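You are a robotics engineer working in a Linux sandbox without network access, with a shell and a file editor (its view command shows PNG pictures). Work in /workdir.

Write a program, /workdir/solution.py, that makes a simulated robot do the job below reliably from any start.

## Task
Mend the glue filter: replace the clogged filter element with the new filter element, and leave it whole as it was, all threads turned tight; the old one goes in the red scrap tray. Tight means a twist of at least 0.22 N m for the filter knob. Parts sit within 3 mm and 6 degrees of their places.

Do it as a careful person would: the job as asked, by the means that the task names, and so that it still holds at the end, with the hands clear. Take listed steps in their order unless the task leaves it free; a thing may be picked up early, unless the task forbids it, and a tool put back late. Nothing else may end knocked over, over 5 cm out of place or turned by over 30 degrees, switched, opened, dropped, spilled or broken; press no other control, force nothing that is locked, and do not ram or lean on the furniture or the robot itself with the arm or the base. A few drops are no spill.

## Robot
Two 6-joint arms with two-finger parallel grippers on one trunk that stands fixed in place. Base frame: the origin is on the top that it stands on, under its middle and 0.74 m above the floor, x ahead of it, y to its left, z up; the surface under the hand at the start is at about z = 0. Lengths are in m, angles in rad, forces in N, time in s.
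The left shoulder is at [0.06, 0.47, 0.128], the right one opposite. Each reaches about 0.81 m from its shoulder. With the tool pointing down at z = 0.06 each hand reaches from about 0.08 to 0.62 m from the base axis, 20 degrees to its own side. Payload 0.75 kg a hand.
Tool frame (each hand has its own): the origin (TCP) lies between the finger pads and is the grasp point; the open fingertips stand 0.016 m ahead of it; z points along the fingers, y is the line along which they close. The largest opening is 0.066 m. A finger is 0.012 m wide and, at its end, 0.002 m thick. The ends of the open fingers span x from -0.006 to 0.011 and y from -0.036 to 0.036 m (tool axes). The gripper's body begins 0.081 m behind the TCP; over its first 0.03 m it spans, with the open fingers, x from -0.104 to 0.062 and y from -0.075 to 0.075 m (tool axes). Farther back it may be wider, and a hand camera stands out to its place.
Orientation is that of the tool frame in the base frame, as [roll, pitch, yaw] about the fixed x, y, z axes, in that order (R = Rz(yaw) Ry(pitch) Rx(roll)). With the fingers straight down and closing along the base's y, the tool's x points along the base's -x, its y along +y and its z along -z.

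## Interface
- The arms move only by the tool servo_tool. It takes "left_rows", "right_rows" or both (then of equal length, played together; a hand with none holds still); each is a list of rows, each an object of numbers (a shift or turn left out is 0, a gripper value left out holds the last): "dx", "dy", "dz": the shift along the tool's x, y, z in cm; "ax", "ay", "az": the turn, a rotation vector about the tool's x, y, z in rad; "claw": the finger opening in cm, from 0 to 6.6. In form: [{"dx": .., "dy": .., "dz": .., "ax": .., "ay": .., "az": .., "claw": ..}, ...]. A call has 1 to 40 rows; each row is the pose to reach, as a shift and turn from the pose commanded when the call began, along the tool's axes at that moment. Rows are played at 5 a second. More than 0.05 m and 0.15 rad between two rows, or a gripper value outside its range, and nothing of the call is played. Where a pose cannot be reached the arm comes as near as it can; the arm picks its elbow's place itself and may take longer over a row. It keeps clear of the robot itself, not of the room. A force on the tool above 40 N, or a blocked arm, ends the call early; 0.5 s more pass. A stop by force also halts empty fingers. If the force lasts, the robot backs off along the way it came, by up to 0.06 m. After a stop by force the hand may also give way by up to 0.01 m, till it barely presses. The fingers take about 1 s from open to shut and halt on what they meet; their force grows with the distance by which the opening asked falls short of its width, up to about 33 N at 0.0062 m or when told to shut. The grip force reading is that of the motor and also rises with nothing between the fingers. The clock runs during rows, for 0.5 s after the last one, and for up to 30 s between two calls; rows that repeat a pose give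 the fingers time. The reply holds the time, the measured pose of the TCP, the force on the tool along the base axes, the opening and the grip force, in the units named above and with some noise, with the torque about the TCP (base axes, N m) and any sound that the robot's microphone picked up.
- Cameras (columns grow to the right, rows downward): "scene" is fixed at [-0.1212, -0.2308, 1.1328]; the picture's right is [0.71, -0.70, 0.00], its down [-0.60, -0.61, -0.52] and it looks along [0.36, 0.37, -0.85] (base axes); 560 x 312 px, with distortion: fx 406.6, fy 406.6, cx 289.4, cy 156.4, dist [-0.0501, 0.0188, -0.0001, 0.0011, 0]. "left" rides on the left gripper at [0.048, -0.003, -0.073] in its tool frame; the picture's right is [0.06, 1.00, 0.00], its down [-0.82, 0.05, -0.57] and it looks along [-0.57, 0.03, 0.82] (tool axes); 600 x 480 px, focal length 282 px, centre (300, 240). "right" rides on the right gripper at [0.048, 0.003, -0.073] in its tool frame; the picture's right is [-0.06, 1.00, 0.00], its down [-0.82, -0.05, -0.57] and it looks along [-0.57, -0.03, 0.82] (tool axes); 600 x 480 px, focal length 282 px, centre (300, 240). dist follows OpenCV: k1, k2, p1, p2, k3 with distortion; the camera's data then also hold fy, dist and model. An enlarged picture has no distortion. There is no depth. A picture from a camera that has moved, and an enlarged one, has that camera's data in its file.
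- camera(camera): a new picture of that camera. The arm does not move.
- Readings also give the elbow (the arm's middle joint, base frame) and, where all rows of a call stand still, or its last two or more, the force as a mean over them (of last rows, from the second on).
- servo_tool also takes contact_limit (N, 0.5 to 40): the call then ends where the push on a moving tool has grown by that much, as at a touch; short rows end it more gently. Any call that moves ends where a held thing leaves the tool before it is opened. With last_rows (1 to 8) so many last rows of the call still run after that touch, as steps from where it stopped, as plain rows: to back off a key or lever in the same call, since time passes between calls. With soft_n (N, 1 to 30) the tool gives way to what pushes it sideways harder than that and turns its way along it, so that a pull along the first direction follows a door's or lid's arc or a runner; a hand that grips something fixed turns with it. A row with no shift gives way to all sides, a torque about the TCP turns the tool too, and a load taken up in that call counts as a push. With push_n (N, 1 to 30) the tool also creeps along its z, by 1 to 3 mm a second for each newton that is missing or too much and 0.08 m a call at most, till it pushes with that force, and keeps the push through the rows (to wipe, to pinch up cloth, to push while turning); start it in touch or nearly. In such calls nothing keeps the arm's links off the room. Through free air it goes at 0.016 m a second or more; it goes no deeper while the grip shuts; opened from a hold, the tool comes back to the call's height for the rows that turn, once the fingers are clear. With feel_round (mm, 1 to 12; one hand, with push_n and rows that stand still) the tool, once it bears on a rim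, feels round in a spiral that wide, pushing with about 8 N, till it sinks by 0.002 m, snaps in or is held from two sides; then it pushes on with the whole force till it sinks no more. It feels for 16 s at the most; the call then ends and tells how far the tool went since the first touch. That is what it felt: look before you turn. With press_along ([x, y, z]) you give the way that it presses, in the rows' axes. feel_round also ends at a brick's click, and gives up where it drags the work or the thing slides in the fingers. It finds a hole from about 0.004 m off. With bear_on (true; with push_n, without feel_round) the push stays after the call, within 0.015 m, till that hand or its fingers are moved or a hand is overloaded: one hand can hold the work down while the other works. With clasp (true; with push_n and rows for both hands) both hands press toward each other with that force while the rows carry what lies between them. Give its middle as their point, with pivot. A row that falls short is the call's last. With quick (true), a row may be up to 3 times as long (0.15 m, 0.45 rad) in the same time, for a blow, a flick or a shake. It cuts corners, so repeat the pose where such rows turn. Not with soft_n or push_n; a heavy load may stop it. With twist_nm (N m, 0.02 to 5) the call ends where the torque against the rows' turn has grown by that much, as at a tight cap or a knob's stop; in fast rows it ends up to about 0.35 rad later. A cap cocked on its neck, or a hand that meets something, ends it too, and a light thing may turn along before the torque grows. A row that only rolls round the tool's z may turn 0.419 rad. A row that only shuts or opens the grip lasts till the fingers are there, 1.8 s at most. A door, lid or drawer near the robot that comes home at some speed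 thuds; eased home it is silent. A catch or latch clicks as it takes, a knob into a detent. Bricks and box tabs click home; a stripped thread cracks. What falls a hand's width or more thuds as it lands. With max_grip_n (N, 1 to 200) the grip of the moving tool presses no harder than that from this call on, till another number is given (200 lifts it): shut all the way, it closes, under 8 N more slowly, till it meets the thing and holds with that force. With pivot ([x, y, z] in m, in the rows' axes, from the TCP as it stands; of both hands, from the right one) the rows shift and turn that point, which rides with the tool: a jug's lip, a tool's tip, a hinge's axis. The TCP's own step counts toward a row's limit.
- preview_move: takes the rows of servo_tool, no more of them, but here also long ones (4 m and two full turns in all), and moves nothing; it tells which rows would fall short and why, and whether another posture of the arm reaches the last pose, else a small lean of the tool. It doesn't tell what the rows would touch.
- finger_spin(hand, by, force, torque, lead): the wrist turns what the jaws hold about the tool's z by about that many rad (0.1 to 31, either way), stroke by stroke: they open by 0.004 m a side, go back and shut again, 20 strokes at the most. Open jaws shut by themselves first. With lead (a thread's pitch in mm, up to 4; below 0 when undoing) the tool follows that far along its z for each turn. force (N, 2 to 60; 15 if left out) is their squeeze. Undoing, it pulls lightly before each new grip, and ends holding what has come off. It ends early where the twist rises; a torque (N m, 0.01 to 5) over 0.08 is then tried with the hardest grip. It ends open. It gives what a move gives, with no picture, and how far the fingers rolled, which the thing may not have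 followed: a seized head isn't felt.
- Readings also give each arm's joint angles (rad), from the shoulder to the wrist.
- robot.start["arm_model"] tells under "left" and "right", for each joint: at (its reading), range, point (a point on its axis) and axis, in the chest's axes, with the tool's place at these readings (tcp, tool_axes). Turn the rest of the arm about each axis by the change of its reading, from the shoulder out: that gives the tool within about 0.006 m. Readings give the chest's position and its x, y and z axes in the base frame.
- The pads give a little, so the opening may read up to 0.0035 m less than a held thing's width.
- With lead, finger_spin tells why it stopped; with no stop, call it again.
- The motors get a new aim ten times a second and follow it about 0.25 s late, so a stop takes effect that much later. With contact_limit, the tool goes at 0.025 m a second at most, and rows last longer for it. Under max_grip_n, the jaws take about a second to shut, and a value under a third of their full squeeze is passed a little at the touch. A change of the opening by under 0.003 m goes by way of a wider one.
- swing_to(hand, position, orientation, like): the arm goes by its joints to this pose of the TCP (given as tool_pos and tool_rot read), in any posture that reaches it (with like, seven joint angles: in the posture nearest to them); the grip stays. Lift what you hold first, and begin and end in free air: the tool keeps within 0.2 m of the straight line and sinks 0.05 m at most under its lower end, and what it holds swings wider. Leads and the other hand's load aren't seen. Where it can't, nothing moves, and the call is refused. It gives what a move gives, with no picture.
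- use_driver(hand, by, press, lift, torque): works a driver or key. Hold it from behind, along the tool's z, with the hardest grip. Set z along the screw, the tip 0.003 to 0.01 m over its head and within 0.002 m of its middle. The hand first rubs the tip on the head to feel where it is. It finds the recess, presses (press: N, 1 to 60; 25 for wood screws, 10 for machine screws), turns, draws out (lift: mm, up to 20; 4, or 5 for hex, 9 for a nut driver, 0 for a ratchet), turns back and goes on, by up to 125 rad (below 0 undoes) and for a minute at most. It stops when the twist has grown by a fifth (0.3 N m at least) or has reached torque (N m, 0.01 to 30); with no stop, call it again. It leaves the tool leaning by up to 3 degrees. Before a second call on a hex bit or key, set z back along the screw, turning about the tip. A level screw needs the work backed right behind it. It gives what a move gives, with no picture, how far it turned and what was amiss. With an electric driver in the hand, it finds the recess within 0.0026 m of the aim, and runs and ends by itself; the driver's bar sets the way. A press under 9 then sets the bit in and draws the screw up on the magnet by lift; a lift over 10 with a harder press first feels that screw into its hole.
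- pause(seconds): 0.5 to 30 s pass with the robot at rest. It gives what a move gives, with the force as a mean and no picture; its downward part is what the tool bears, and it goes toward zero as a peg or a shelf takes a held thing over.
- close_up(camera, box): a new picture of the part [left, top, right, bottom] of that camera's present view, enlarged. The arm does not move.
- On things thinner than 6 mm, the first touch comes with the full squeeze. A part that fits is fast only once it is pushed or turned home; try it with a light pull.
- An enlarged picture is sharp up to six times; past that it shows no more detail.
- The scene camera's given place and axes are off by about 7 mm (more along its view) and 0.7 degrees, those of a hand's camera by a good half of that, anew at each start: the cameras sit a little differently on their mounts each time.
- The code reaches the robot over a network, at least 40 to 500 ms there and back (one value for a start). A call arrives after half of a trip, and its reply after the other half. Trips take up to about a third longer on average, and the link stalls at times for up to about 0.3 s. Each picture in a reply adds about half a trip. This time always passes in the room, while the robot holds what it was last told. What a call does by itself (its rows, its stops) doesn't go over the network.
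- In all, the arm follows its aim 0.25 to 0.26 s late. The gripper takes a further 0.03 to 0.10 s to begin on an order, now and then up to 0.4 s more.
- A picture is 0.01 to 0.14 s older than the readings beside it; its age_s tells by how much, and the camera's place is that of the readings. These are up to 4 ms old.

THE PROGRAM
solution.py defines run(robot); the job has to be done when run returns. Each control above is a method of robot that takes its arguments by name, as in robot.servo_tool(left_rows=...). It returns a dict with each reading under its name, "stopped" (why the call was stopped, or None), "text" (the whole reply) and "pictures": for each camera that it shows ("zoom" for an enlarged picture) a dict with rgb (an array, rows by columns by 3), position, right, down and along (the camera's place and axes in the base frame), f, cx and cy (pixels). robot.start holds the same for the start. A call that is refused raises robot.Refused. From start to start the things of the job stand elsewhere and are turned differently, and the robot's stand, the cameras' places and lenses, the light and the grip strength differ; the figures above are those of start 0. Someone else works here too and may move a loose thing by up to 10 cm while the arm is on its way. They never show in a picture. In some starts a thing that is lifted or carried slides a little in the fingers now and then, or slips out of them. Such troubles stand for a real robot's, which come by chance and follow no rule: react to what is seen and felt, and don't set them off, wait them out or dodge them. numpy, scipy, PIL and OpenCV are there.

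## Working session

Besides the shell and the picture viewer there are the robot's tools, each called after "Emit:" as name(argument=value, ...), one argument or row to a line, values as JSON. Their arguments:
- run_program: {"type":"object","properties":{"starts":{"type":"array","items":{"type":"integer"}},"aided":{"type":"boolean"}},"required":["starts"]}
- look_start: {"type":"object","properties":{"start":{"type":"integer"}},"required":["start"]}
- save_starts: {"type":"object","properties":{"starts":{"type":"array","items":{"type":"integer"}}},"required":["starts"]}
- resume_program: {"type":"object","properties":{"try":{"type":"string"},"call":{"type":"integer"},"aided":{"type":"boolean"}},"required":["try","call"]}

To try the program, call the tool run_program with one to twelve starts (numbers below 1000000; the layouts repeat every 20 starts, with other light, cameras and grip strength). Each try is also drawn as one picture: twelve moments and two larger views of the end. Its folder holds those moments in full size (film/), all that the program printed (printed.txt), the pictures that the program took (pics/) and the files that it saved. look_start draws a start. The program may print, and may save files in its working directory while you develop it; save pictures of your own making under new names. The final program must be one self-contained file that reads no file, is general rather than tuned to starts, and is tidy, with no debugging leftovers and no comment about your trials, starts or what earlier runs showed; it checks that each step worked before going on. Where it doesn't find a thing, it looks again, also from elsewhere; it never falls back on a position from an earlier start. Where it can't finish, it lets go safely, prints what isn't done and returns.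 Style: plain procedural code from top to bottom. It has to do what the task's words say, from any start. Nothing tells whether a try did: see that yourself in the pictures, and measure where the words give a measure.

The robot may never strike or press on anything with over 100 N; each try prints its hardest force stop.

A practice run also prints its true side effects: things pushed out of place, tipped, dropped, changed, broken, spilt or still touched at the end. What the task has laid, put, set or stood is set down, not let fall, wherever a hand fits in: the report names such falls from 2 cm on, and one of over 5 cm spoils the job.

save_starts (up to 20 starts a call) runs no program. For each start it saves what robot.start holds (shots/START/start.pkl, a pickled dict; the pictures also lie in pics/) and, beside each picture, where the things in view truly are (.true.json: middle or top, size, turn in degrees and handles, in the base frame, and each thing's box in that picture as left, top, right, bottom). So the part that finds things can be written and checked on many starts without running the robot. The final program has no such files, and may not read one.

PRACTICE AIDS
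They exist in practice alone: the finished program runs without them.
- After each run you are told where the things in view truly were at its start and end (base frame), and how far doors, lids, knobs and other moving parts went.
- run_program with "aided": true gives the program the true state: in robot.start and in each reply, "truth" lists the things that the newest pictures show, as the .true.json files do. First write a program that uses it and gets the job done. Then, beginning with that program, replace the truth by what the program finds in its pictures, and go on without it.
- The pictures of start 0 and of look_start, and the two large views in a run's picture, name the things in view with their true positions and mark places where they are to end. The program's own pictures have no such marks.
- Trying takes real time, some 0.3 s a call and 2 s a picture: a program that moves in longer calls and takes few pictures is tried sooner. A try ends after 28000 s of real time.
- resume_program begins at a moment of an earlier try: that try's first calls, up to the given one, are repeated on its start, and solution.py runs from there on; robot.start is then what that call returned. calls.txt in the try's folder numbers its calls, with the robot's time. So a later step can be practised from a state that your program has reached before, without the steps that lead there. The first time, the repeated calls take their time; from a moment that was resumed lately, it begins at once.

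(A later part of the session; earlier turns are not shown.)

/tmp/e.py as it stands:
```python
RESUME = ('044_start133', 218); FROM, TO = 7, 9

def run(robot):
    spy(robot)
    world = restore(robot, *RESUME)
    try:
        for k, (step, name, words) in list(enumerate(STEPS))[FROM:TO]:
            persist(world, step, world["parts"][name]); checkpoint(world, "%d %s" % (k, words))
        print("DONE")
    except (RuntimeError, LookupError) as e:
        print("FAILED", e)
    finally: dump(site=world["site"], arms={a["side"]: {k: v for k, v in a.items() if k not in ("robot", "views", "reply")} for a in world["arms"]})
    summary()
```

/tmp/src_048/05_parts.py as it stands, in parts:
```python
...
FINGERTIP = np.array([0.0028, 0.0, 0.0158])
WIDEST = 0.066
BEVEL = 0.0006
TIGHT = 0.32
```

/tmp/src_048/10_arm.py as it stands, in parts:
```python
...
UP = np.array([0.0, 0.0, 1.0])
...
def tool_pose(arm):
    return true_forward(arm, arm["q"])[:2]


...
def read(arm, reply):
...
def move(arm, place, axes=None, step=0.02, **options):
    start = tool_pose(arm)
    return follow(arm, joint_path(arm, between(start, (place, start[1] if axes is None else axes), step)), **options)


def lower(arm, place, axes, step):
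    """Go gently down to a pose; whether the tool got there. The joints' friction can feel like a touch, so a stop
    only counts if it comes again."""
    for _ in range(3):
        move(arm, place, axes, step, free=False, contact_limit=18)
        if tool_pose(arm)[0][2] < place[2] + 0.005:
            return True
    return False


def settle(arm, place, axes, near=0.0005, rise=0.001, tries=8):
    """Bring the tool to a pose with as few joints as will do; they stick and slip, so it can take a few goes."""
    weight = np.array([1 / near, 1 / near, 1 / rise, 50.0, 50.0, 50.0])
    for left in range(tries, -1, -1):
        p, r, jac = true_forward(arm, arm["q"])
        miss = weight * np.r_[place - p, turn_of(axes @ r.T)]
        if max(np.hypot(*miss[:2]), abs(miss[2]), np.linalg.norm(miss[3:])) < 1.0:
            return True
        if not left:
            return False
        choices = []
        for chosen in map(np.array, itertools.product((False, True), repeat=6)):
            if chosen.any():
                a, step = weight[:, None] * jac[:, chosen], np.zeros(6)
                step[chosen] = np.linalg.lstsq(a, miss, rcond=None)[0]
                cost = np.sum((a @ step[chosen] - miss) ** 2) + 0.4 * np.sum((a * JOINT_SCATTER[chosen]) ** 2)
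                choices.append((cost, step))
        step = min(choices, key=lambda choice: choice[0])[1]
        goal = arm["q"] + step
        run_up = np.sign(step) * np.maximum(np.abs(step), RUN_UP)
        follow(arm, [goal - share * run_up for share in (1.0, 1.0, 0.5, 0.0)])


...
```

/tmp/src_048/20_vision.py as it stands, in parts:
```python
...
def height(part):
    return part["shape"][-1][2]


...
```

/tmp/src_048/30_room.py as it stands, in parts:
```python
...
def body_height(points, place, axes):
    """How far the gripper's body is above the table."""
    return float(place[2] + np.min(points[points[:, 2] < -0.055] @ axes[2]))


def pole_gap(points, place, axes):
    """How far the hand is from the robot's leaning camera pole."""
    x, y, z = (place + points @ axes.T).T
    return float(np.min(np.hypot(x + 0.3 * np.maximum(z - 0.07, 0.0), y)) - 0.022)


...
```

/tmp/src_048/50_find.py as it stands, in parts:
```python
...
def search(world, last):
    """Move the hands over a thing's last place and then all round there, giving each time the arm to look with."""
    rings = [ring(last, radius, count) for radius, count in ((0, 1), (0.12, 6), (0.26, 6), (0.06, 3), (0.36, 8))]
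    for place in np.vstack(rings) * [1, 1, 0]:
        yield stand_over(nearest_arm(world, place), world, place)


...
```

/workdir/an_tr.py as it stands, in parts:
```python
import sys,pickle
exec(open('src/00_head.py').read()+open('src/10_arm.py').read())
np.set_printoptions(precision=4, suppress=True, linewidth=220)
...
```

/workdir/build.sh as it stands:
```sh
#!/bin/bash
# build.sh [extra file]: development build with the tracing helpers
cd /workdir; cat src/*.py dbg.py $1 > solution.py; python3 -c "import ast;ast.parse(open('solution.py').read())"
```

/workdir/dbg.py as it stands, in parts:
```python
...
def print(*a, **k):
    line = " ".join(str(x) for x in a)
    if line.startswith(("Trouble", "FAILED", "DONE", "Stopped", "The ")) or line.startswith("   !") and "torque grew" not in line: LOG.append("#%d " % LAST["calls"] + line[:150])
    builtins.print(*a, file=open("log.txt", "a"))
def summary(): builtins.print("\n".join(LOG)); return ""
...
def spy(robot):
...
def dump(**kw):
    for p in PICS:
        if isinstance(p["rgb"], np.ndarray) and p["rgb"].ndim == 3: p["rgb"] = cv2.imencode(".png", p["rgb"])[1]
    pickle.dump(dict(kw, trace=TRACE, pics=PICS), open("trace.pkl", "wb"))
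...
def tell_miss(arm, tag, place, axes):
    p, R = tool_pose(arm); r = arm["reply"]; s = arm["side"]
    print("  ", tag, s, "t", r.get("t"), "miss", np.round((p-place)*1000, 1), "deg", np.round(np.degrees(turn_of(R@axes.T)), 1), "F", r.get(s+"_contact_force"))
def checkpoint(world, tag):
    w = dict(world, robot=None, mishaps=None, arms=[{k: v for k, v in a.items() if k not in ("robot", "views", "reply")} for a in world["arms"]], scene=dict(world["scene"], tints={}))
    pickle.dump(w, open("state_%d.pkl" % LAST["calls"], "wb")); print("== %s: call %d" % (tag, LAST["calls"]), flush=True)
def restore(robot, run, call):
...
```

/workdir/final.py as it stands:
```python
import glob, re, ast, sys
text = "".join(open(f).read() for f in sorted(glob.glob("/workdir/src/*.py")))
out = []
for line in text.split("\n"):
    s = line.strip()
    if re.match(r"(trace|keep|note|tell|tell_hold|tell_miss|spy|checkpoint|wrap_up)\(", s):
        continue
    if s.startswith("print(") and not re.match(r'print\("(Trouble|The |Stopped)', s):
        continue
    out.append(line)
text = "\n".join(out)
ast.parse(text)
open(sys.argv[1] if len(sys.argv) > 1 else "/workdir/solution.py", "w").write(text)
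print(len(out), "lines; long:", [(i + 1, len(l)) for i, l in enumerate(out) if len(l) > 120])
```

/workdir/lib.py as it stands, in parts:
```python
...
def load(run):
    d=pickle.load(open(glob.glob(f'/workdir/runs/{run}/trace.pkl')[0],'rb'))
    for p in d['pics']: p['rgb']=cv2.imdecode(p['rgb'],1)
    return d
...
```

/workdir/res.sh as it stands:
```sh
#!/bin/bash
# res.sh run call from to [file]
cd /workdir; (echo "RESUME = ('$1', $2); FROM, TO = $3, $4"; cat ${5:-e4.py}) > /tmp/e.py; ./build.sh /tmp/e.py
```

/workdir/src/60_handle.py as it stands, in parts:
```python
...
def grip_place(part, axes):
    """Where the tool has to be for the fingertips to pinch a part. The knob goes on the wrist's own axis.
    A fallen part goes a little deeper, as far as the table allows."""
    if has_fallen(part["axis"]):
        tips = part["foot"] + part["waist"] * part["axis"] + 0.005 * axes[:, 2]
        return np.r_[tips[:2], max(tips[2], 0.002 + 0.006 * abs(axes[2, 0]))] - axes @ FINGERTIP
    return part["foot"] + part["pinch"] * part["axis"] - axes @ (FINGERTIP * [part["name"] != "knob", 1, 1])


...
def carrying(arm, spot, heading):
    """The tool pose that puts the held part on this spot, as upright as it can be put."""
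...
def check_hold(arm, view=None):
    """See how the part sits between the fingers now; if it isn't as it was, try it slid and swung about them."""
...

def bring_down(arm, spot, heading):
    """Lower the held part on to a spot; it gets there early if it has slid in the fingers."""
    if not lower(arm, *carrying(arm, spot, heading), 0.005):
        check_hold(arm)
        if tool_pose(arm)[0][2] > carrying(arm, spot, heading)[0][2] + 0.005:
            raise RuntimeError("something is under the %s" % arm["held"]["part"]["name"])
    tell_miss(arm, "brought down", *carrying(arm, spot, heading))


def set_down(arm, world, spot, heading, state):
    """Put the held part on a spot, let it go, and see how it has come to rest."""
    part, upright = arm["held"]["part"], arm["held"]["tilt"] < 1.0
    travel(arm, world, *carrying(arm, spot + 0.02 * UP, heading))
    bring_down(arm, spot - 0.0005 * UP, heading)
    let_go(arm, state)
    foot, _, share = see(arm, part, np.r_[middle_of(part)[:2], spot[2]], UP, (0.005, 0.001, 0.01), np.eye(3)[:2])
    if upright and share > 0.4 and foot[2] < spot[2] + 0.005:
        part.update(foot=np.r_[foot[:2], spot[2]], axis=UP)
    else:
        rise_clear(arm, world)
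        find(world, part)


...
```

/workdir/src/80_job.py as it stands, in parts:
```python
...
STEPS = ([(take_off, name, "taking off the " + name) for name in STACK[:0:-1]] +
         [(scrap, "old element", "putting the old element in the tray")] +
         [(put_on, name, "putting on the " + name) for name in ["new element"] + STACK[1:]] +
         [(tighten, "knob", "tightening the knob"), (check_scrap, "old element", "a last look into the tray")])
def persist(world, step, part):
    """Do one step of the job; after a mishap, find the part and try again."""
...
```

View /workdir/runs/052_start153/film.png

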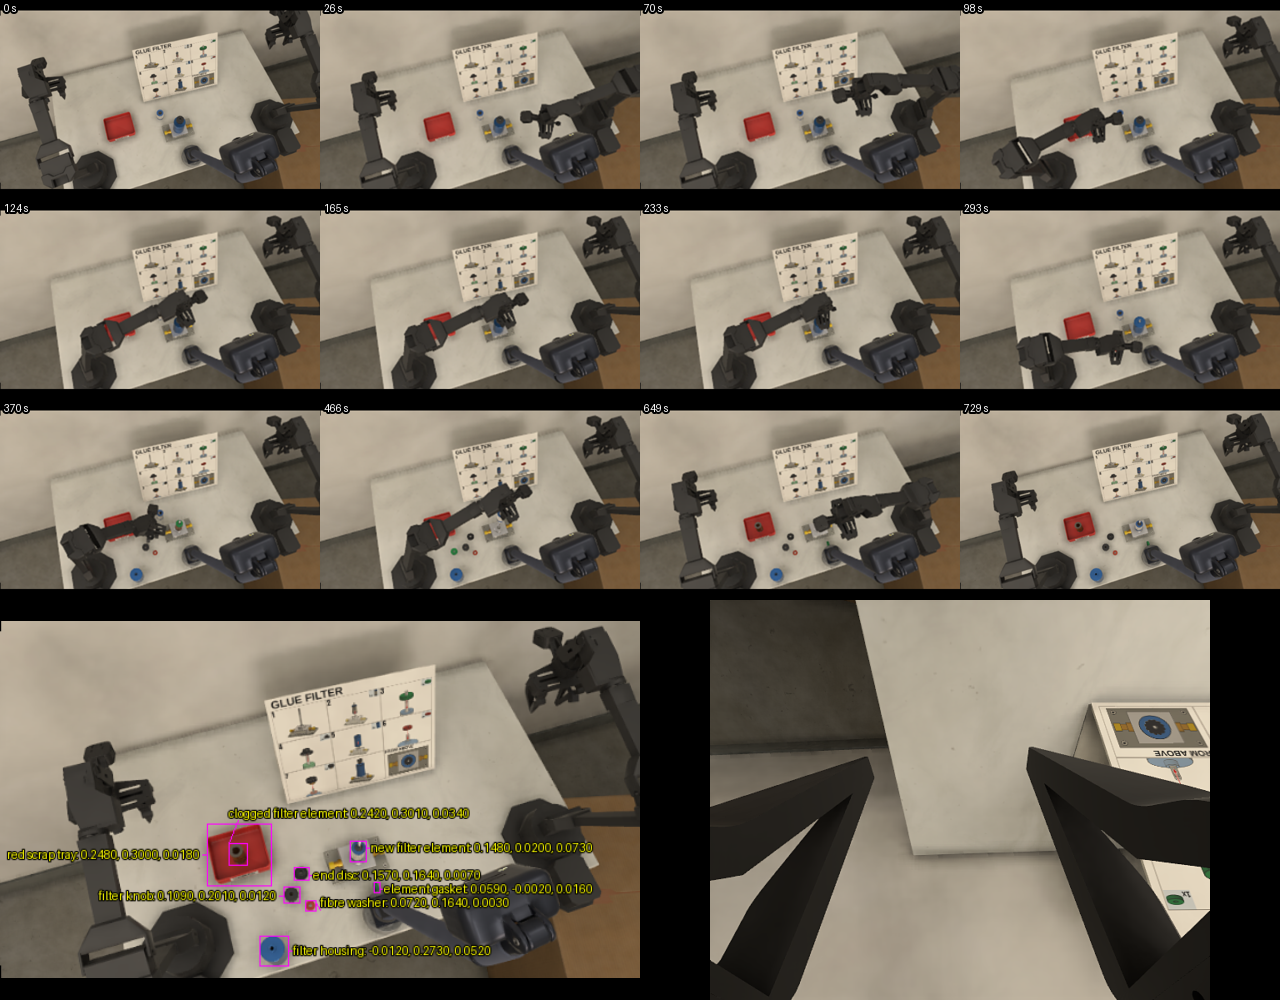

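```bash
cd /workdir && grep -n "==\|Trouble" runs/041_start137/log.txt | cut -c1-120; python3 - <<'E'
import pickle
w=pickle.load(open('/workdir/runs/041_start137/state_198.pkl','rb'))
print({n:(p['state'],p.get('fell')) for n,p in w['parts'].items()})
E
./res.sh 041_start137 198 13 14
```

```text
10:== ready: call 52
40:== taking off the knob: call 116
54:== taking off the washer: call 130
69:== taking off the housing: call 143
84:Trouble: the disc has left the fingers
162:== taking off the disc: call 167
176:== taking off the gasket: call 180
186:Trouble: the old element has left the fingers
232:== putting the old element in the tray: call 198
243:Trouble: the new element has left the fingers
332:== putting on the new element: call 242
352:== putting on the gasket: call 259
365:Trouble: the disc has left the fingers
367:== putting on the disc: call 274
382:Trouble: the housing has left the fingers
495:== putting on the housing: call 322
697:Trouble: the washer is nowhere to be seen
885:Trouble: the washer is nowhere to be seen
1057:Trouble: the washer is nowhere to be seen
1229:Trouble: the washer is nowhere to be seen
1401:Trouble: the washer is nowhere to be seen
1578:Trouble: the washer is nowhere to be seen
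1750:Trouble: the washer is nowhere to be seen
{'knob': ('on table', False), 'washer': ('on table', False), 'housing': ('on table', False), 'disc': ('on table', True), 'gasket': ('on table', False), 'old element': ('in tray', True), 'new element': ('on table', False)}
```

Emit:
resume_program(
  try="041_start137",
  call=198,
  aided=true,
)

```text
start 137: the program ran to its end; ended at 475 s after 18 calls; force stops 0; side effects: ft clogged was dropped, not set down; picture: runs/053_start137/film.png
truly, at the start (base frame, m): new filter element middle [0.09, -0.184, 0.03], turned -88.0 degrees; filter housing middle [0.148, -0.03, 0.087], turned -90.0 degrees; filter knob middle [0.148, -0.03, 0.155], turned -90.0 degrees; red scrap tray top [0.248, 0.25, 0.004], turned -90.0 degrees; leaflet middle [0.393, -0.114, 0.133], turned -99.0 degrees; red scrap tray middle [0.248, 0.25, 0.018], turned -90.0 degrees
truly, at the end (base frame, m): new filter element middle [0.09, -0.184, 0.03], turned -88.0 degrees; element gasket middle [0.189, -0.181, 0.004], turned -80.0 degrees; filter housing middle [0.217, -0.312, 0.052], turned -124.0 degrees; fibre washer middle [0.167, -0.231, 0.003], turned -102.0 degrees; filter knob middle [0.118, -0.256, 0.012], turned -175.0 degrees; clogged filter element middle [0.243, 0.253, 0.034], turned -18.0 degrees; red scrap tray top [0.248, 0.25, 0.004], turned -90.0 degrees; red scrap tray middle [0.248, 0.25, 0.018], turned -90.0 degrees; leaflet middle [0.393, -0.114, 0.133], turned -99.0 degrees
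#216 DONE
```

```bash
cd /workdir && grep -v "guess" runs/053_start137/log.txt | cut -c1-220; cat runs/053_start137/calls.txt | tail -22 | cut -c1-200; sed -n 176,232p runs/041_start137/log.txt | grep -v guess | cut -c1-200
```

```text
  find tray 0.8307090401649475 [0.2723 0.2394 0.004 ]
  see #201 old element in tray foot [272.9 215.7   7.9] moved [  0.2  -0.1 -26.1] tilt [-0.1  0. ] share 0.84 TRUE [0.252, 0.223, 0.034] foot [0.004, 0.064] tilt 0
  see #203 old element in tray foot [273.8 213.9   3.5] moved [ 0.9 -1.8 -0.5] tilt [0.3 0.3] share 0.87 TRUE [0.252, 0.223, 0.034] foot [0.004, 0.064] tilt 0
   hover left t 453.6 miss [-0.4  0.5 35.2] deg [0.3 0.  0.1] F [0.5, -0.3, -0.2]
   down left t 456.7 miss [ 0.5 -0.7  0.7] deg [-0.1  0.   0.1] F [1.4, -1.7, -0.6]
   settled left t 456.7 miss [ 0.5 -0.7  0.7] deg [-0.1  0.   0.1] F [1.4, -1.7, -0.6]
grip left t 458.3 p [274.  210.7  62.5] tilt [-0.01 -0.14] w 32.0 g 15.5 F [1.2, -1.7, -0.2] M [-0.01, -0.01, 0.01] 
  see #208 old element held foot [274.2 213.7   3.5] moved [-0.2 -0.3 -0.5] tilt [-0.   0.9] share 0.74 TRUE [0.253, 0.223, 0.034] foot [0.004, 0.064] tilt 0
  hold [ 3.1 -0.2 59. ] [ 0.7 -0.1]
lifted left t 460.4 p [273.6 211.2  75.9] tilt [-0.05 -0.01] w 32.0 g 16.5 F [1.7, -1.9, -1.4] M [0.11, 0.03, -0.02] 
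  see #211 old element held foot [292.3 217.8 120.2] moved [0.9 0.5 1.2] tilt [-1.3  1.1] share 0.78 TRUE [0.27, 0.227, 0.149] foot [0.119, 0.18] tilt 1
  hold [ 2.9  0.8 57.8] [ 2.5 -0.5]
  tray 0.786594808101654 [0.266  0.2445 0.004 ] [0.2723 0.2394 0.004 ]
   brought down left t 471.7 miss [-0.1  0.1  1.8] deg [-0.2 -0.3  0. ] F [-0.7, 1.9, 2.4]
  see #216 old element in tray foot [264.8 244.5   4. ] moved [-1.2  0.  -0. ] tilt [-0.2  0.2] share 0.84 TRUE [0.243, 0.253, 0.034] foot [0.004, 0.064] tilt 0
== 13 a last look into the tray: call 216
DONE
195 427.3 s close_up
196 430.5 s close_up
197 436.9 s servo_tool
198 437.0 s close_up
199 439.9 s servo_tool
200 439.9 s camera
201 440.2 s close_up
202 449.0 s servo_tool
203 449.1 s close_up
204 451.4 s servo_tool
205 453.6 s servo_tool
206 456.7 s servo_tool
207 458.3 s servo_tool
208 458.4 s close_up
209 460.4 s servo_tool
210 465.6 s servo_tool
211 465.7 s camera
212 469.1 s servo_tool
213 471.7 s servo_tool
214 472.7 s servo_tool
215 474.9 s servo_tool
216 475.0 s close_up
== taking off the gasket: call 180
  see #183 old element on rod foot [165.6 -36.8  43.4] moved [ 0.6 -0.2  0.4] tilt [-0.2  0.4] share 0.80 TRUE [0.148, -0.03, 0.073] foot [0.043, 0.103] tilt 0
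   hover left t 402.2 miss [ 1.4 -0.7 87.1] deg [0.3 0.  0. ] F [-0.3, -2.3, 0.0]
   down left t 408.1 miss [-0.2  0.5 -0.6] deg [ 0.1 -0.2 -0.1] F [1.2, -3.8, 0.6]
   settled left t 408.1 miss [-0.2  0.5 -0.6] deg [ 0.1 -0.2 -0.1] F [1.2, -3.8, 0.6]
grip left t 409.9 p [165.4 -38.6 100.3] tilt [0.15 0.1 ] w 31.3 g 15.5 F [0.9, -3.4, 0.2] M [-0.03, 0.03, 0.0] 
  see #187 old element held foot [165.5 -37.6  45.4] moved [ 0.5 -1.   2.4] tilt [-1.3  3.7] share 0.92 TRUE [0.148, -0.03, 0.073] foot [0.043, 0.103] tilt 0
  hold [ 0.9  0.1 54.9] [ 3.9 -0.4]
lifted left t 414.7 p [165.2 -36.9 224.1] tilt [ 0.31 -0.07] w 31.3 g 15.7 F [-1.2, 6.2, -2.8] M [-0.01, -0.02, -0.05] 
The test drops the old element from [0.286 0.204 0.126]
Trouble: the old element has left the fingers
  see #195 old element missing foot [273.5 214.9   4.2] moved [ -1.9   1.7 -25.8] tilt [-0.  -0.1] share 0.88 TRUE [0.252, 0.223, 0.034] foot [0.004, 0.064] tilt 0
  see #196 old element missing foot [161.8  23.1   5.9] moved [-12.8   2.  -24.1] tilt [ 0.7 -0.1] share 0.07 TRUE [0.252, 0.223, 0.034] foot [0.004, 0.064] tilt 0
  see #198 old element missing foot [272.9 215.7   6.9] moved [ -0.6   0.9 -27.3] tilt [-0.4  0.3] share 0.98 TRUE [0.252, 0.223, 0.034] foot [0.004, 0.064] tilt 0
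== putting the old element in the tray: call 198
```

```bash
cd /workdir && cat > e8.py <<'E'

def run(robot):
    spy(robot)
    world = restore(robot, *RESUME)
    try:
        persist(world, move_away, world["parts"]["housing"]); checkpoint(world, "moved")
        for k, (step, name, words) in list(enumerate(STEPS))[FROM:TO]:
            persist(world, step, world["parts"][name]); checkpoint(world, "%d %s" % (k, words))
        print("DONE")
    except (RuntimeError, LookupError) as e:
        print("FAILED", e)
    finally: dump(site=world["site"], arms={a["side"]: {k: v for k, v in a.items() if k not in ("robot", "views", "reply")} for a in world["arms"]})
    summary()
E
./res.sh 052_start153 217 7 10 e8.py
```

```text
(no output)
```

Emit:
resume_program(
  try="052_start153",
  call=217,
  aided=true,
)

```text
start 153: the program ran to its end; ended at 775 s after 141 calls; force stops 2, the hardest at 61 N; side effects: none; picture: runs/054_start153/film.png
truly, at the start (base frame, m): new filter element middle [0.245, 0.086, 0.03], turned 99.0 degrees; filter housing middle [0.148, 0.02, 0.087], turned -90.0 degrees; filter knob middle [0.148, 0.02, 0.155], turned -90.0 degrees; red scrap tray top [0.248, 0.3, 0.004], turned -90.0 degrees; red scrap tray middle [0.248, 0.3, 0.018], turned -90.0 degrees
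truly, at the end (base frame, m): new filter element middle [0.148, 0.02, 0.073], turned 86.0 degrees; element gasket middle [0.148, 0.02, 0.107], turned -57.0 degrees; end disc middle [0.148, 0.019, 0.118], turned -124.0 degrees; filter housing middle [0.147, 0.02, 0.087], turned -90.0 degrees; fibre washer middle [0.072, 0.164, 0.003], turned -123.0 degrees; filter knob middle [0.109, 0.201, 0.012], turned -167.0 degrees; leaflet middle [0.438, -0.067, 0.133], turned -92.0 degrees; red scrap tray middle [0.248, 0.3, 0.018], turned -90.0 degrees
#254    ! left 578.5 stopped in row 10 (left hand): the force on the tool changed by as much as was asked; the commanded pose now lies on the row's line, a
#256    ! left 581.4 stopped in row 4 (left hand): the force on the tool changed by as much as was asked; the commanded pose now lies on the row's line, as
#258    ! left 584.2 stopped in row 4 (left hand): the force on the tool changed by as much as was asked; the commanded pose now lies on the row's line, as
#260 Trouble: something is under the gasket
#265    ! left 600.1 stopped in row 6 (left hand): the force on the tool passed its limit at 47 N (the readings are from after the stop); the commanded pos
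#267    ! left 602.3 stopped in row 3 (left hand): the force on the tool passed its limit at 61 N (the readings are from after the stop); the commanded pos
#269    ! left 604.6 stopped in row 3 (left hand): the force on the tool changed by as much as was asked; the commanded pose now lies on the row's line, as
#301 Trouble: the disc is not where it was
#358 DONE
```

```bash
cd /workdir && grep -v "guess\|stock" runs/054_start153/log.txt | sed -n 12,62p | cut -c1-215
```

```text
  see #229 housing held foot [269.8 122.6 109.8] moved [-0.8 -1.3 -9.8] tilt [0.7 1. ] share 0.70 TRUE [0.271, 0.124, 0.161] foot [0.109, 0.214] tilt 1
  hold [ 2.8 -0.1 64.7] [1.1 0.1]
  bare 1100 1581 0
   brought down left t 535.1 miss [-0.1  0.7  0.9] deg [ 0.   0.1 -0. ] F [1.1, -2.4, 0.6]
  see #234 housing on table foot [275.1 151.2  -0.1] moved [-0.5 -2.2 -0.1] tilt [0.3 1.2] share 0.70 TRUE [0.276, 0.154, 0.052] foot [0.0, 0.104] tilt 0
== moved: call 234
  see #238 gasket on table foot [108.3 261.4   0.2] moved [-0.1  0.8  0.2] tilt [0. 0.] share 1.00 TRUE [0.109, 0.261, 0.004] foot [0.0, 0.008] tilt 0
   hover left t 550.0 miss [-0.6  0.5 21.7] deg [0.2 0.  0. ] F [0.5, -2.3, -1.3]
   down left t 552.5 miss [-0.3 -0.  -0.1] deg [-0.1 -0.  -0.2] F [0.2, 1.6, -0.6]
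   settled left t 552.5 miss [-0.3 -0.  -0.1] deg [-0.1 -0.  -0.2] F [0.2, 1.6, -0.6]
grip left t 554.0 p [106.4 259.2  19.6] tilt [ 0.1  -0.03] w 33.0 g 14.2 F [-0.5, 3.2, 0.2] M [-0.09, 0.0, 0.01] 
  see #242 gasket held foot [108.6 261.2  -0.1] moved [ 0.6 -0.4 -0.1] tilt [0.  0.8] share 1.00 TRUE [0.109, 0.261, 0.004] foot [0.0, 0.008] tilt 0
  hold [ 2.8  0.7 19.7] [ 0.8 -0.3]
lifted left t 556.2 p [106.7 259.2  33.7] tilt [0.15 0.26] w 33.0 g 13.8 F [0.2, -3.0, -1.4] M [-0.02, 0.01, 0.02] 
  see #245 gasket held foot [145.   20.5 167.6] moved [-0.4 -0.2  0.4] tilt [ 0.  -0.2] share 0.97 TRUE [0.146, 0.021, 0.172] foot [0.167, 0.176] tilt 1
  hold [ 2.7  0.3 19.3] [ 0.9 -0.4]
  see #247 gasket held foot [146.8  19.3 170.6] moved [-0.2 -0.  -0.4] tilt [-0.1  0.1] share 0.97 TRUE [0.148, 0.02, 0.175] foot [0.17, 0.179] tilt 1
  hold [ 2.7  0.1 19.7] [ 0.8 -0.5]
   before left t 566.0 miss [-0.9 -0.6  1.2] deg [-0.1  0.   0. ] F [0.9, -2.2, 0.7]
   settled left t 572.9 miss [-0.3  0.1  1.5] deg [ 0.1 -0.3  0. ] F [0.2, 0.7, 0.0]
   through left t 575.4 miss [ 0.5 -1.8  1.7] deg [-0.4 -0.1  0. ] F [0.7, -4.8, 3.3]
  see #253 gasket held foot [147.2  18.3 154.2] moved [-0.5  0.8 -0.5] tilt [ 1.7 -6.8] share 1.00 TRUE [0.148, 0.018, 0.159] foot [0.151, 0.167] tilt 9
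  hold [ 3.6 -0.2 20.2] [-6.5 -0.2]
   ! left 578.5 stopped in row 10 (left hand): the force on the tool changed by as much as was asked; the commanded pose now lies on the row's line, as far along as the tool got []
   ! left 581.4 stopped in row 4 (left hand): the force on the tool changed by as much as was asked; the commanded pose now lies on the row's line, as far along as the tool got []
   ! left 584.2 stopped in row 4 (left hand): the force on the tool changed by as much as was asked; the commanded pose now lies on the row's line, as far along as the tool got []
  see #260 gasket held foot [147.1  20.2 151. ] moved [-0.7  4.2  7.9] tilt [  4.3 -23. ] share 0.99 TRUE [0.148, 0.019, 0.155] foot [0.141, 0.169] tilt 26
  hold [ 6.5 -0.1 11.7] [-31.6   0.2]
Trouble: something is under the gasket
  see #263 gasket held foot [ 56.5 196.1 123.1] moved [-0.1  0.7 -0.1] tilt [ 0.2 -0.1] share 0.90 TRUE [0.057, 0.196, 0.127] foot [0.123, 0.132] tilt 1
  hold [ 7.1  0.1 11.4] [-32.2  -0.2]
  bare 949 949 0
   ! left 600.1 stopped in row 6 (left hand): the force on the tool passed its limit at 47 N (the readings are from after the stop); the commanded pose is now the measured one []
   ! left 602.3 stopped in row 3 (left hand): the force on the tool passed its limit at 61 N (the readings are from after the stop); the commanded pose is now the measured one []
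   ! left 604.6 stopped in row 3 (left hand): the force on the tool changed by as much as was asked; the commanded pose now lies on the row's line, as far along as the tool got []
   brought down left t 605.5 miss [-1.8 -2.4  5. ] deg [-1.   0.2 -0.4] F [1.7, -0.4, 0.6]
  see #273 gasket on table foot [ 45.1 221.5  -0.2] moved [-0.7 -0.5 -0.2] tilt [-0.1  0.2] share 1.00 TRUE [0.046, 0.221, 0.004] foot [0.0, 0.008] tilt 0
  see #277 gasket on table foot [ 45.6 221.    0.1] moved [0.  0.3 0.1] tilt [-0.  0.] share 0.92 TRUE [0.046, 0.221, 0.004] foot [0.0, 0.008] tilt 0
   hover left t 616.7 miss [-0.3 -0.  20. ] deg [ 0.1 -0.1  0.1] F [0.0, -1.3, 0.5]
   down left t 619.5 miss [ 0.3 -1.  -0.1] deg [-0.2 -0.1  0. ] F [-1.4, 0.9, -0.5]
   settled left t 619.5 miss [ 0.3 -1.  -0.1] deg [-0.2 -0.1  0. ] F [-1.4, 0.9, -0.5]
grip left t 621.2 p [ 48.2 217.9  19.5] tilt [-0.01 -0.15] w 32.7 g 13.6 F [0.2, -0.8, 0.1] M [-0.16, -0.01, -0.03] 
  see #280 gasket held foot [ 45.7 220.6  -0.2] moved [ 0.2 -0.3 -0.2] tilt [-0.8  1.2] share 0.92 TRUE [0.046, 0.22, 0.004] foot [0.0, 0.008] tilt 0
  hold [ 3.7 -0.  19.7] [1.3 0.1]
lifted left t 623.5 p [ 48.8 219.7  33.4] tilt [0.24 0.  ] w 32.7 g 13.4 F [1.7, -0.1, -0.4] M [0.08, 0.02, 0.01] 
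  see #283 gasket held foot [147.8  20.2 167.3] moved [ 0.1  0.1 -0. ] tilt [ 0.  -0.6] share 1.00 TRUE [0.149, 0.021, 0.172] foot [0.167, 0.176] tilt 2
  hold [ 3.8  0.1 19.8] [0.9 0.1]
  see #285 gasket held foot [147.2  17.9 167.5] moved [-0.2  0.1  0. ] tilt [ 0.3 -0.2] share 1.00 TRUE [0.148, 0.018, 0.172] foot [0.167, 0.176] tilt 1
  hold [ 3.9 -0.1 19.8] [0.7 0.3]
   before left t 633.0 miss [ 1.3 -1.3 -2.6] deg [-0.1 -0.  -0.1] F [1.9, -5.8, 2.2]
   settled left t 644.5 miss [-0.   0.7 -0. ] deg [-0.  -0.1  0.1] F [-0.1, 0.3, -1.0]
```

```bash
cd /workdir && python3 - <<'E'
p='src/60_handle.py'; s=open(p).read()
old=s[s.index('def bring_down'):s.index('def set_down')]
new='''def landing(arm, spot, heading):
    """The tool pose that brings the held part down on a spot, or the fingertips if they stand out beyond it."""
    place, axes = carrying(arm, spot, heading)
    tips = (place + axes @ FINGERTIP)[2] - TIP_WIDTH / 2 * abs(axes[2, 0])
    return place + max(spot[2] - tips, 0.0) * UP, axes


def bring_down(arm, spot, heading):
    """Lower the held part on to a spot; it gets there early if it has slid in the fingers."""
    if not lower(arm, *landing(arm, spot, heading), 0.005):
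        check_hold(arm)
        if tool_pose(arm)[0][2] > landing(arm, spot, heading)[0][2] + 0.005:
            raise RuntimeError("something is under the %s" % arm["held"]["part"]["name"])
    tell_miss(arm, "brought down", *landing(arm, spot, heading))


'''
s=s.replace(old,new)
s=s.replace('''        return np.r_[tips[:2], max(tips[2], 0.002 + 0.006 * abs(axes[2, 0]))] - axes @ FINGERTIP
    return part["foot"] + part["pinch"] * part["axis"] - axes @ (FINGERTIP * [part["name"] != "knob", 1, 1])''',
'''        return np.r_[tips[:2], max(tips[2], 0.002 + TIP_WIDTH / 2 * abs(axes[2, 0]))] - axes @ FINGERTIP
    pinch = max(part["pinch"], TIP_WIDTH / 2 * abs(axes[:, 0] @ part["axis"]))
    return part["foot"] + pinch * part["axis"] - axes @ (FINGERTIP * [part["name"] != "knob", 1, 1])''')
open(p,'w').write(s)
p='src/05_parts.py'; s=open(p).read()
s=s.replace("WIDEST = 0.066\n","TIP_WIDTH, WIDEST = 0.012, 0.066\n")
open(p,'w').write(s)
p='src/10_arm.py'; s=open(p).read()
old=s[s.index('def lower('):s.index('def settle(')]
new='''def lower(arm, place, axes, step):
    """Go gently down to a pose; whether the tool got there. The joints' friction can feel like a touch, so a light
    stop only counts if it comes again."""
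    for _ in range(3):
        move(arm, place, axes, step, free=False, contact_limit=18)
        arrived = tool_pose(arm)[0][2] < place[2] + 0.005
        if arrived or "passed its limit" in (arm["stopped"] or ""):
            break
    return arrived


'''
s=s.replace(old,new)
open(p,'w').write(s)
E
grep -v "guess\|stock" runs/052_start196/log.txt | grep -B34 -A6 "does not go" | grep "see\|through\|Trouble\|grip\|brought" | cut -c1-200; grep -n "==" runs/054_start153/log.txt
```

```text
grip left t 517.1 p [ 72.8 244.8  19.9] tilt [-0.07 -0.11] w 33.2 g 14.4 F [0.4, 1.9, -0.3] M [-0.17, -0.03, -0.05] 
  see #221 gasket held foot [ 71.9 247.    0.3] moved [ 0.2 -0.2  0.3] tilt [0.  1.1] share 1.00 TRUE [0.071, 0.249, 0.004] foot [0.0, 0.009] tilt 1
  see #224 gasket held foot [146.2  17.3 167.5] moved [-0.2 -0.3  0.2] tilt [0.2 0.2] share 1.00 TRUE [0.147, 0.02, 0.172] foot [0.168, 0.176] tilt 1
  see #226 gasket held foot [146.8  17.6 169.3] moved [-0.   0.2 -0.2] tilt [-0.2  0.1] share 0.99 TRUE [0.147, 0.02, 0.174] foot [0.169, 0.178] tilt 1
   through left t 543.6 miss [-1.  -1.   2.6] deg [-0.3 -0.  -0.3] F [-1.0, 1.5, -0.7]
  see #234 gasket held foot [146.7  16.3 155.5] moved [-0.   0.2 -0. ] tilt [ 0.4 -0.4] share 1.00 TRUE [0.147, 0.019, 0.16] foot [0.155, 0.165] tilt 2
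   through left t 550.2 miss [-1.4  0.3  2.4] deg [-0.3 -0.  -0.3] F [0.6, -1.3, 0.9]
  see #238 gasket held foot [146.8  15.8 155.7] moved [ 0.2 -0.2  0.4] tilt [0.1 0.1] share 0.99 TRUE [0.147, 0.018, 0.16] foot [0.156, 0.164] tilt 1
   through left t 566.0 miss [-0.5 -0.5  2.6] deg [-0.3  0.  -0.1] F [1.3, -6.3, 7.1]
  see #246 gasket held foot [147.   18.2 155.2] moved [ 0.1  0.1 -0.4] tilt [-0.2  0.4] share 1.00 TRUE [0.147, 0.021, 0.159] foot [0.155, 0.164] tilt 0
   through left t 572.6 miss [-0.2 -0.1  2.1] deg [-0.2  0.1 -0.2] F [1.0, -3.2, 2.9]
  see #250 gasket held foot [149.   17.3 155.1] moved [ 0.  -0.1  0. ] tilt [0.  0.1] share 0.99 TRUE [0.149, 0.02, 0.16] foot [0.155, 0.164] tilt 1
   through left t 588.5 miss [0.4 0.  2.5] deg [-0.4 -0.1  0. ] F [0.1, -0.6, -0.1]
  see #258 gasket held foot [146.5  16.7 155.5] moved [-0.2 -0.1 -0. ] tilt [0.1 0.4] share 0.99 TRUE [0.147, 0.019, 0.16] foot [0.156, 0.164] tilt 0
Trouble: the gasket does not go over the rod
  see #261 gasket held foot [ 70.9 208.7 121.2] moved [-0.   0.4  0.1] tilt [-0.1 -0.1] share 1.00 TRUE [0.07, 0.211, 0.125] foot [0.121, 0.129] tilt 1
   brought down left t 602.6 miss [-0.6 -1.   1.1] deg [-0.1  0.2 -0. ] F [0.0, 0.5, 0.3]
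  see #266 gasket on table foot [ 59.5 234.5   0.3] moved [ 0.2 -0.1  0.3] tilt [-0.   0.1] share 1.00 TRUE [0.058, 0.237, 0.004] foot [0.0, 0.008] tilt 0
  see #270 gasket on table foot [ 59.2 234.4   0.3] moved [0.1 0.3 0.3] tilt [-0.1  0. ] share 1.00 TRUE [0.058, 0.237, 0.004] foot [0.0, 0.008] tilt 0
26:== moved: call 234
89:== 7 putting on the gasket: call 297
181:== 8 putting on the disc: call 330
214:== 9 putting on the housing: call 358
```

```bash
cd /workdir && cat > t_gate.py <<'E'
import re,glob,collections,sys,numpy as np
rows=collections.defaultdict(list)
for f in sorted(sum((glob.glob('runs/%s_*/log.txt'%b) for b in sys.argv[1:]),[])):
    L=open(f).read().split('\n')
    for i,l in enumerate(L):
        if l.strip().startswith('through'):
            m=[float(x) for x in re.search(r'miss \[([^]]*)\]',l).group(1).split()]
            F=[float(x) for x in re.search(r'F \[([^]]*)\]',l).group(1).split(',')]
            s=re.search(r'see #\d+ (.*?) held foot \[([^]]*)\]',L[i+1])
            if not s: continue
            z=float(s.group(2).split()[2]); gate=min((157,64,49,43),key=lambda g:abs(g-3-z))
            rows[s.group(1),gate].append((m[2],z-gate,F[2]))
for k,v in sorted(rows.items()):
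    v=np.array(v); print(k,len(v),'miss z',np.round(np.percentile(v[:,0],[5,25,50,75,95]),1),'foot-gate',np.round(np.percentile(v[:,1],[5,25,50,75,95]),1),'n>-2:',(v[:,1]>-2).sum(), np.round(np.sort(v[v[:,1]>-2,1]),1))
E
python3 t_gate.py 050 051 052
```

```text
('disc', 157) 41 miss z [-2.3 -0.5  0.2  1.7  2.4] foot-gate [-6.1 -5.1 -3.9 -2.5 -1.5] n>-2: 6 [-1.9 -1.6 -1.5 -1.5 -1.4 -1.2]
('gasket', 157) 41 miss z [-1.2 -0.5  0.2  1.9  2.6] foot-gate [-5.5 -4.6 -3.8 -2.3 -1.5] n>-2: 8 [-1.9 -1.9 -1.8 -1.8 -1.5 -1.5 -1.4 -1.3]
('housing', 43) 33 miss z [-2.4 -1.  -0.4  0.1  0.7] foot-gate [-6.4 -5.1 -4.6 -4.  -3.3] n>-2: 0 []
('housing', 64) 34 miss z [-1.8 -0.7 -0.2  0.1  1.2] foot-gate [-6.1 -4.9 -4.1 -3.8 -2.9] n>-2: 1 [-1.7]
('housing', 157) 34 miss z [-2.  -1.3 -0.5  0.3  0.9] foot-gate [-6.1 -5.3 -4.5 -3.8 -2.9] n>-2: 1 [-1.2]
('knob', 157) 33 miss z [-1.5  0.   0.6  0.8  1.3] foot-gate [-5.9 -4.2 -3.5 -3.1 -2.6] n>-2: 0 []
('new element', 49) 38 miss z [-1.4 -0.6 -0.   0.4  2.8] foot-gate [-5.3 -4.7 -3.9 -3.5 -1.3] n>-2: 3 [-1.8  1.5  1.7]
('new element', 157) 37 miss z [-2.5 -1.1 -0.6  0.5  2.4] foot-gate [-7.  -5.2 -4.7 -3.8 -1.6] n>-2: 3 [-1.6 -1.6 -1.5]
('washer', 157) 34 miss z [-1.2 -0.8  0.3  1.2  2.2] foot-gate [-5.5 -4.8 -4.1 -2.9 -2.1] n>-2: 2 [-1.8 -1.3]
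```

```bash
cd /workdir && python3 final.py /tmp/final.py && cat t_clean.py | head -30; python3 t_clean.py /tmp/final.py 2>&1 | tail; awk 'length>120 {print NR": "$0}' /tmp/final.py; grep -n "print(" /tmp/final.py
```

```text
1904 lines; long: [(733, 124), (755, 123), (1007, 122), (1496, 121)]
from lib import *
import builtins, json, sys; print=builtins.print
from PIL import Image
class R0: start={}
def pic(run,name):
    d=json.load(open(f'runs/{run}/pics/{name}.json')); d['rgb']=np.array(Image.open(f'runs/{run}/pics/{name}.png').convert('RGB')); 
    for k in ('position','right','down','along'): d[k]=np.array(d[k])
    return d
if __name__=='__main__':
    w=restore(R0(),'043_start163',125); arm=w['arms'][0]; part=w['parts']['gasket']; site=w['site']
    print(json.load(open('runs/042_start163/pics/375_zoom.json')))
    V=[]
    for n,op in (('375_zoom',0.066),('377_zoom',0.05),('379_zoom',0.05)):
        arm['opening']=op; arm['reply']={}; arm['q']=posture(arm,site+0.2*UP,pointing_down(bearing(arm,site)))[0]
        V.append(hand_view_of(arm,pic('042_start163',n)))
    reach=(ROD_TOP-part['seat'])/2+0.002
    f=see(arm,part,site+(ROD_TOP+part['seat'])/2*UP,UP,(0.001,0.003,0.02),[UP],reach,V[0]); print(f,site); ims=[draw(V[0],part,*f[:2])]
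    note_pose(w,part,*f[:2]); print(part['foot'],part['axis'],part['state'])
    for v in V[1:]:
        f=see(arm,part,part['foot'],part['axis'],(0.005,0.005,0.1),np.eye(3)[:2],view=v); print(f); ims.append(draw(v,part,*f[:2])); note_pose(w,part,*f[:2]); print(part['foot'],part['axis'],part['state'])
    for v in V:
        out=[]
        for ax in [UP]+list(ring(np.cos(0.35)*UP,np.sin(0.35),8)):
            f=fit(v,part,site+0.156*UP-ax*0.004,ax,(0.003,0.005,0.15),(0.008,0.004,0.002,0.001)); out.append((round(f[2],2),np.round((f[0]+f[1]*0.004-site)*1000,1).tolist(),np.round(f[1],2).tolist()))
        print(sorted(out)[::-1][:5])
    mont(ims,'v/a.png',3,0.8)
{'position': [0.1243, 0.1084, 0.2979], 'right': [0.9475, 0.3194, -0.0154], 'down': [0.263, -0.7508, 0.6059], 'along': [0.182, -0.5782, -0.7954], 'f': 1197.1, 'cx': 276.6, 'cy': 649.9, 'age_s': 0.029}
(array([0.139 , 0.0686, 0.1508]), array([-0.0105,  0.0059,  0.9999]), np.float64(0.7323943661971831)) [0.1405 0.0694 0.    ]
[0.1405 0.0694 0.1508] [0. 0. 1.] on rod
(array([0.1389, 0.0696, 0.1533]), array([-0.166 ,  0.1333,  0.9771]), np.float64(0.971830985915493))
[0.1389 0.0696 0.1533] [-0.166   0.1333  0.9771] on rod
(array([0.1389, 0.0694, 0.153 ]), array([-0.2406,  0.1475,  0.9594]), np.float64(0.323943661971831))
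[0.1389 0.0694 0.153 ] [-0.2406  0.1475  0.9594] on rod
[(np.float64(1.0), [-1.7, -0.3, 156.1], [-0.58, -0.04, 0.81]), (np.float64(1.0), [-1.9, 0.4, 158.2], [-0.56, -0.03, 0.83]), (np.float64(0.86), [-0.5, -0.0, 154.9], [0.4, 0.49, 0.77]), (np.float64(0.85), [-0.4, -0.3, 153.9], [0.39, 0.5, 0.77]), (np.float64(0.82), [-2.3, 1.5, 160.6], [-0.01, 0.24, 0.97])]
[(np.float64(1.0), [-1.9, -0.1, 156.0], [-0.58, -0.04, 0.81]), (np.float64(1.0), [-1.9, -0.1, 155.9], [-0.58, -0.04, 0.81]), (np.float64(0.99), [-2.3, 0.9, 157.7], [-0.14, 0.16, 0.98]), (np.float64(0.97), [-1.9, -0.0, 156.0], [-0.58, -0.05, 0.82]), (np.float64(0.96), [-2.1, 0.7, 157.0], [-0.14, 0.16, 0.98])]
[(np.float64(1.0), [-2.1, 0.2, 156.1], [-0.58, -0.04, 0.81]), (np.float64(1.0), [-2.3, 0.5, 156.6], [-0.58, -0.04, 0.82]), (np.float64(0.82), [-3.4, 2.4, 159.1], [-0.17, 0.44, 0.88]), (np.float64(0.75), [-2.5, 1.2, 157.6], [0.01, 0.6, 0.8]), (np.float64(0.72), [-2.7, 0.8, 157.8], [-0.13, 0.16, 0.98])]
733:         points += [held["foot"] + held["axis"] * z + spot for z in np.linspace(0, height(held["part"]), 4) for spot in disc]
755:     return float(min(gaps.min(), under.min() - 0.004, pole_gap(points, place, axes), 2 * body_height(points, place, axes)))
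1007:         others = [other for other in parts if other["name"] != seen["name"] and other["state"] not in ("held", "missing")]
1496:         move(arm, *carrying(arm, world["site"] + (z + 0.004) * UP, np.arctan2(-across[0], across[1])), 0.002, free=False)
1863:            print("Trouble:", trouble)
1887:            print("The %s arm stays where it is: %s" % (arm["side"], trouble))
1899:        print("The filter has its new element and is tight; the old one is in the tray.")
1901:        print("Stopped, as %s. Not done: %s." % (trouble, ", ".join(words for _, _, words in steps)))
```

```bash
cd /workdir && python3 - <<'E'
def sub(p,a,b):
    s=open(p).read(); assert s.count(a)==1,(p,a,s.count(a)); open(p,'w').write(s.replace(a,b))
sub('src/30_room.py','''        points += [held["foot"] + held["axis"] * z + spot for z in np.linspace(0, height(held["part"]), 4) for spot in disc]
''','''        points += [held["foot"] + held["axis"] * z + spot
                   for z in np.linspace(0, height(held["part"]), 4) for spot in disc]
''')
sub('src/30_room.py','''    return float(min(gaps.min(), under.min() - 0.004, pole_gap(points, place, axes), 2 * body_height(points, place, axes)))
''','''    hand = points, place, axes
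    return float(min(gaps.min(), under.min() - 0.004, pole_gap(*hand), 2 * body_height(*hand)))
''')
sub('src/50_find.py','''        others = [other for other in parts if other["name"] != seen["name"] and other["state"] not in ("held", "missing")]
''','''        others = [other for other in parts
                  if other["name"] != seen["name"] and other["state"] not in ("held", "missing")]
''')
sub('src/60_handle.py','''        move(arm, *carrying(arm, world["site"] + (z + 0.004) * UP, np.arctan2(-across[0], across[1])), 0.002, free=False)
''','''        heading = np.arctan2(-across[0], across[1])
        move(arm, *carrying(arm, world["site"] + (z + 0.004) * UP, heading), 0.002, free=False)
''')
E
python3 final.py /tmp/final.py
cat > t_unused.py <<'E'
import ast,sys,re,builtins
src=open(sys.argv[1]).read(); tree=ast.parse(src)
loads=[n.id for n in ast.walk(tree) if isinstance(n,ast.Name) and isinstance(n.ctx,ast.Load)]
top=set()
for n in tree.body:
    if isinstance(n,ast.FunctionDef): top.add(n.name)
    elif isinstance(n,ast.Assign): top|={x.id for t in n.targets for x in ast.walk(t) if isinstance(x,ast.Name)}
    elif isinstance(n,(ast.Import,ast.ImportFrom)): top|={a.asname or a.name for a in n.names}
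print('unused top:',[t for t in top if t not in loads])
for f in tree.body:
    if isinstance(f,ast.FunctionDef):
        st={n.id for n in ast.walk(f) if isinstance(n,ast.Name) and isinstance(n.ctx,ast.Store)}|{a.arg for n in ast.walk(f) if isinstance(n,ast.arguments) for a in n.args+[x for x in (n.vararg,n.kwarg) if x]}|{n.name for n in ast.walk(f) if isinstance(n,(ast.FunctionDef,ast.ExceptHandler)) and n is not f and n.name}
        ld={n.id for n in ast.walk(f) if isinstance(n,ast.Name) and isinstance(n.ctx,ast.Load)}
        if st-ld-{'_'}: print(f.name,'unused',st-ld-{'_'})
        und=ld-st-top-set(dir(builtins))
        if und: print(f.name,'UNDEFINED',und)
        if st&top: print(f.name,'shadows',st&top)
keys=re.findall(r'"([a-z_ ]+)"',src)
import collections
print('keys once:',[k for k,c in collections.Counter(keys).items() if c==1 and ' ' not in k])
E
python3 t_unused.py /tmp/final.py
```

```text
1908 lines; long: []
unused top: []
follow shadows {'run'}
fit shadows {'reaches'}
route_to shadows {'lift'}
finger_marks shadows {'run'}
screw_marks unused {'arm'}
get_ready unused {'place'}
keys once: ['down', 'along', 'arm_model', 'at', 'point', 'tool_axes', '_tool_rot', '_tool_pos', '_gripper_width', 'dx', 'dy', 'dz', 'ax', 'ay', 'az', 'claw', '_rows', 'text', 'max_grip_n', 'cx', 'cy', 'fy', 'ij', 'left', '_moment', 'fell']
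```

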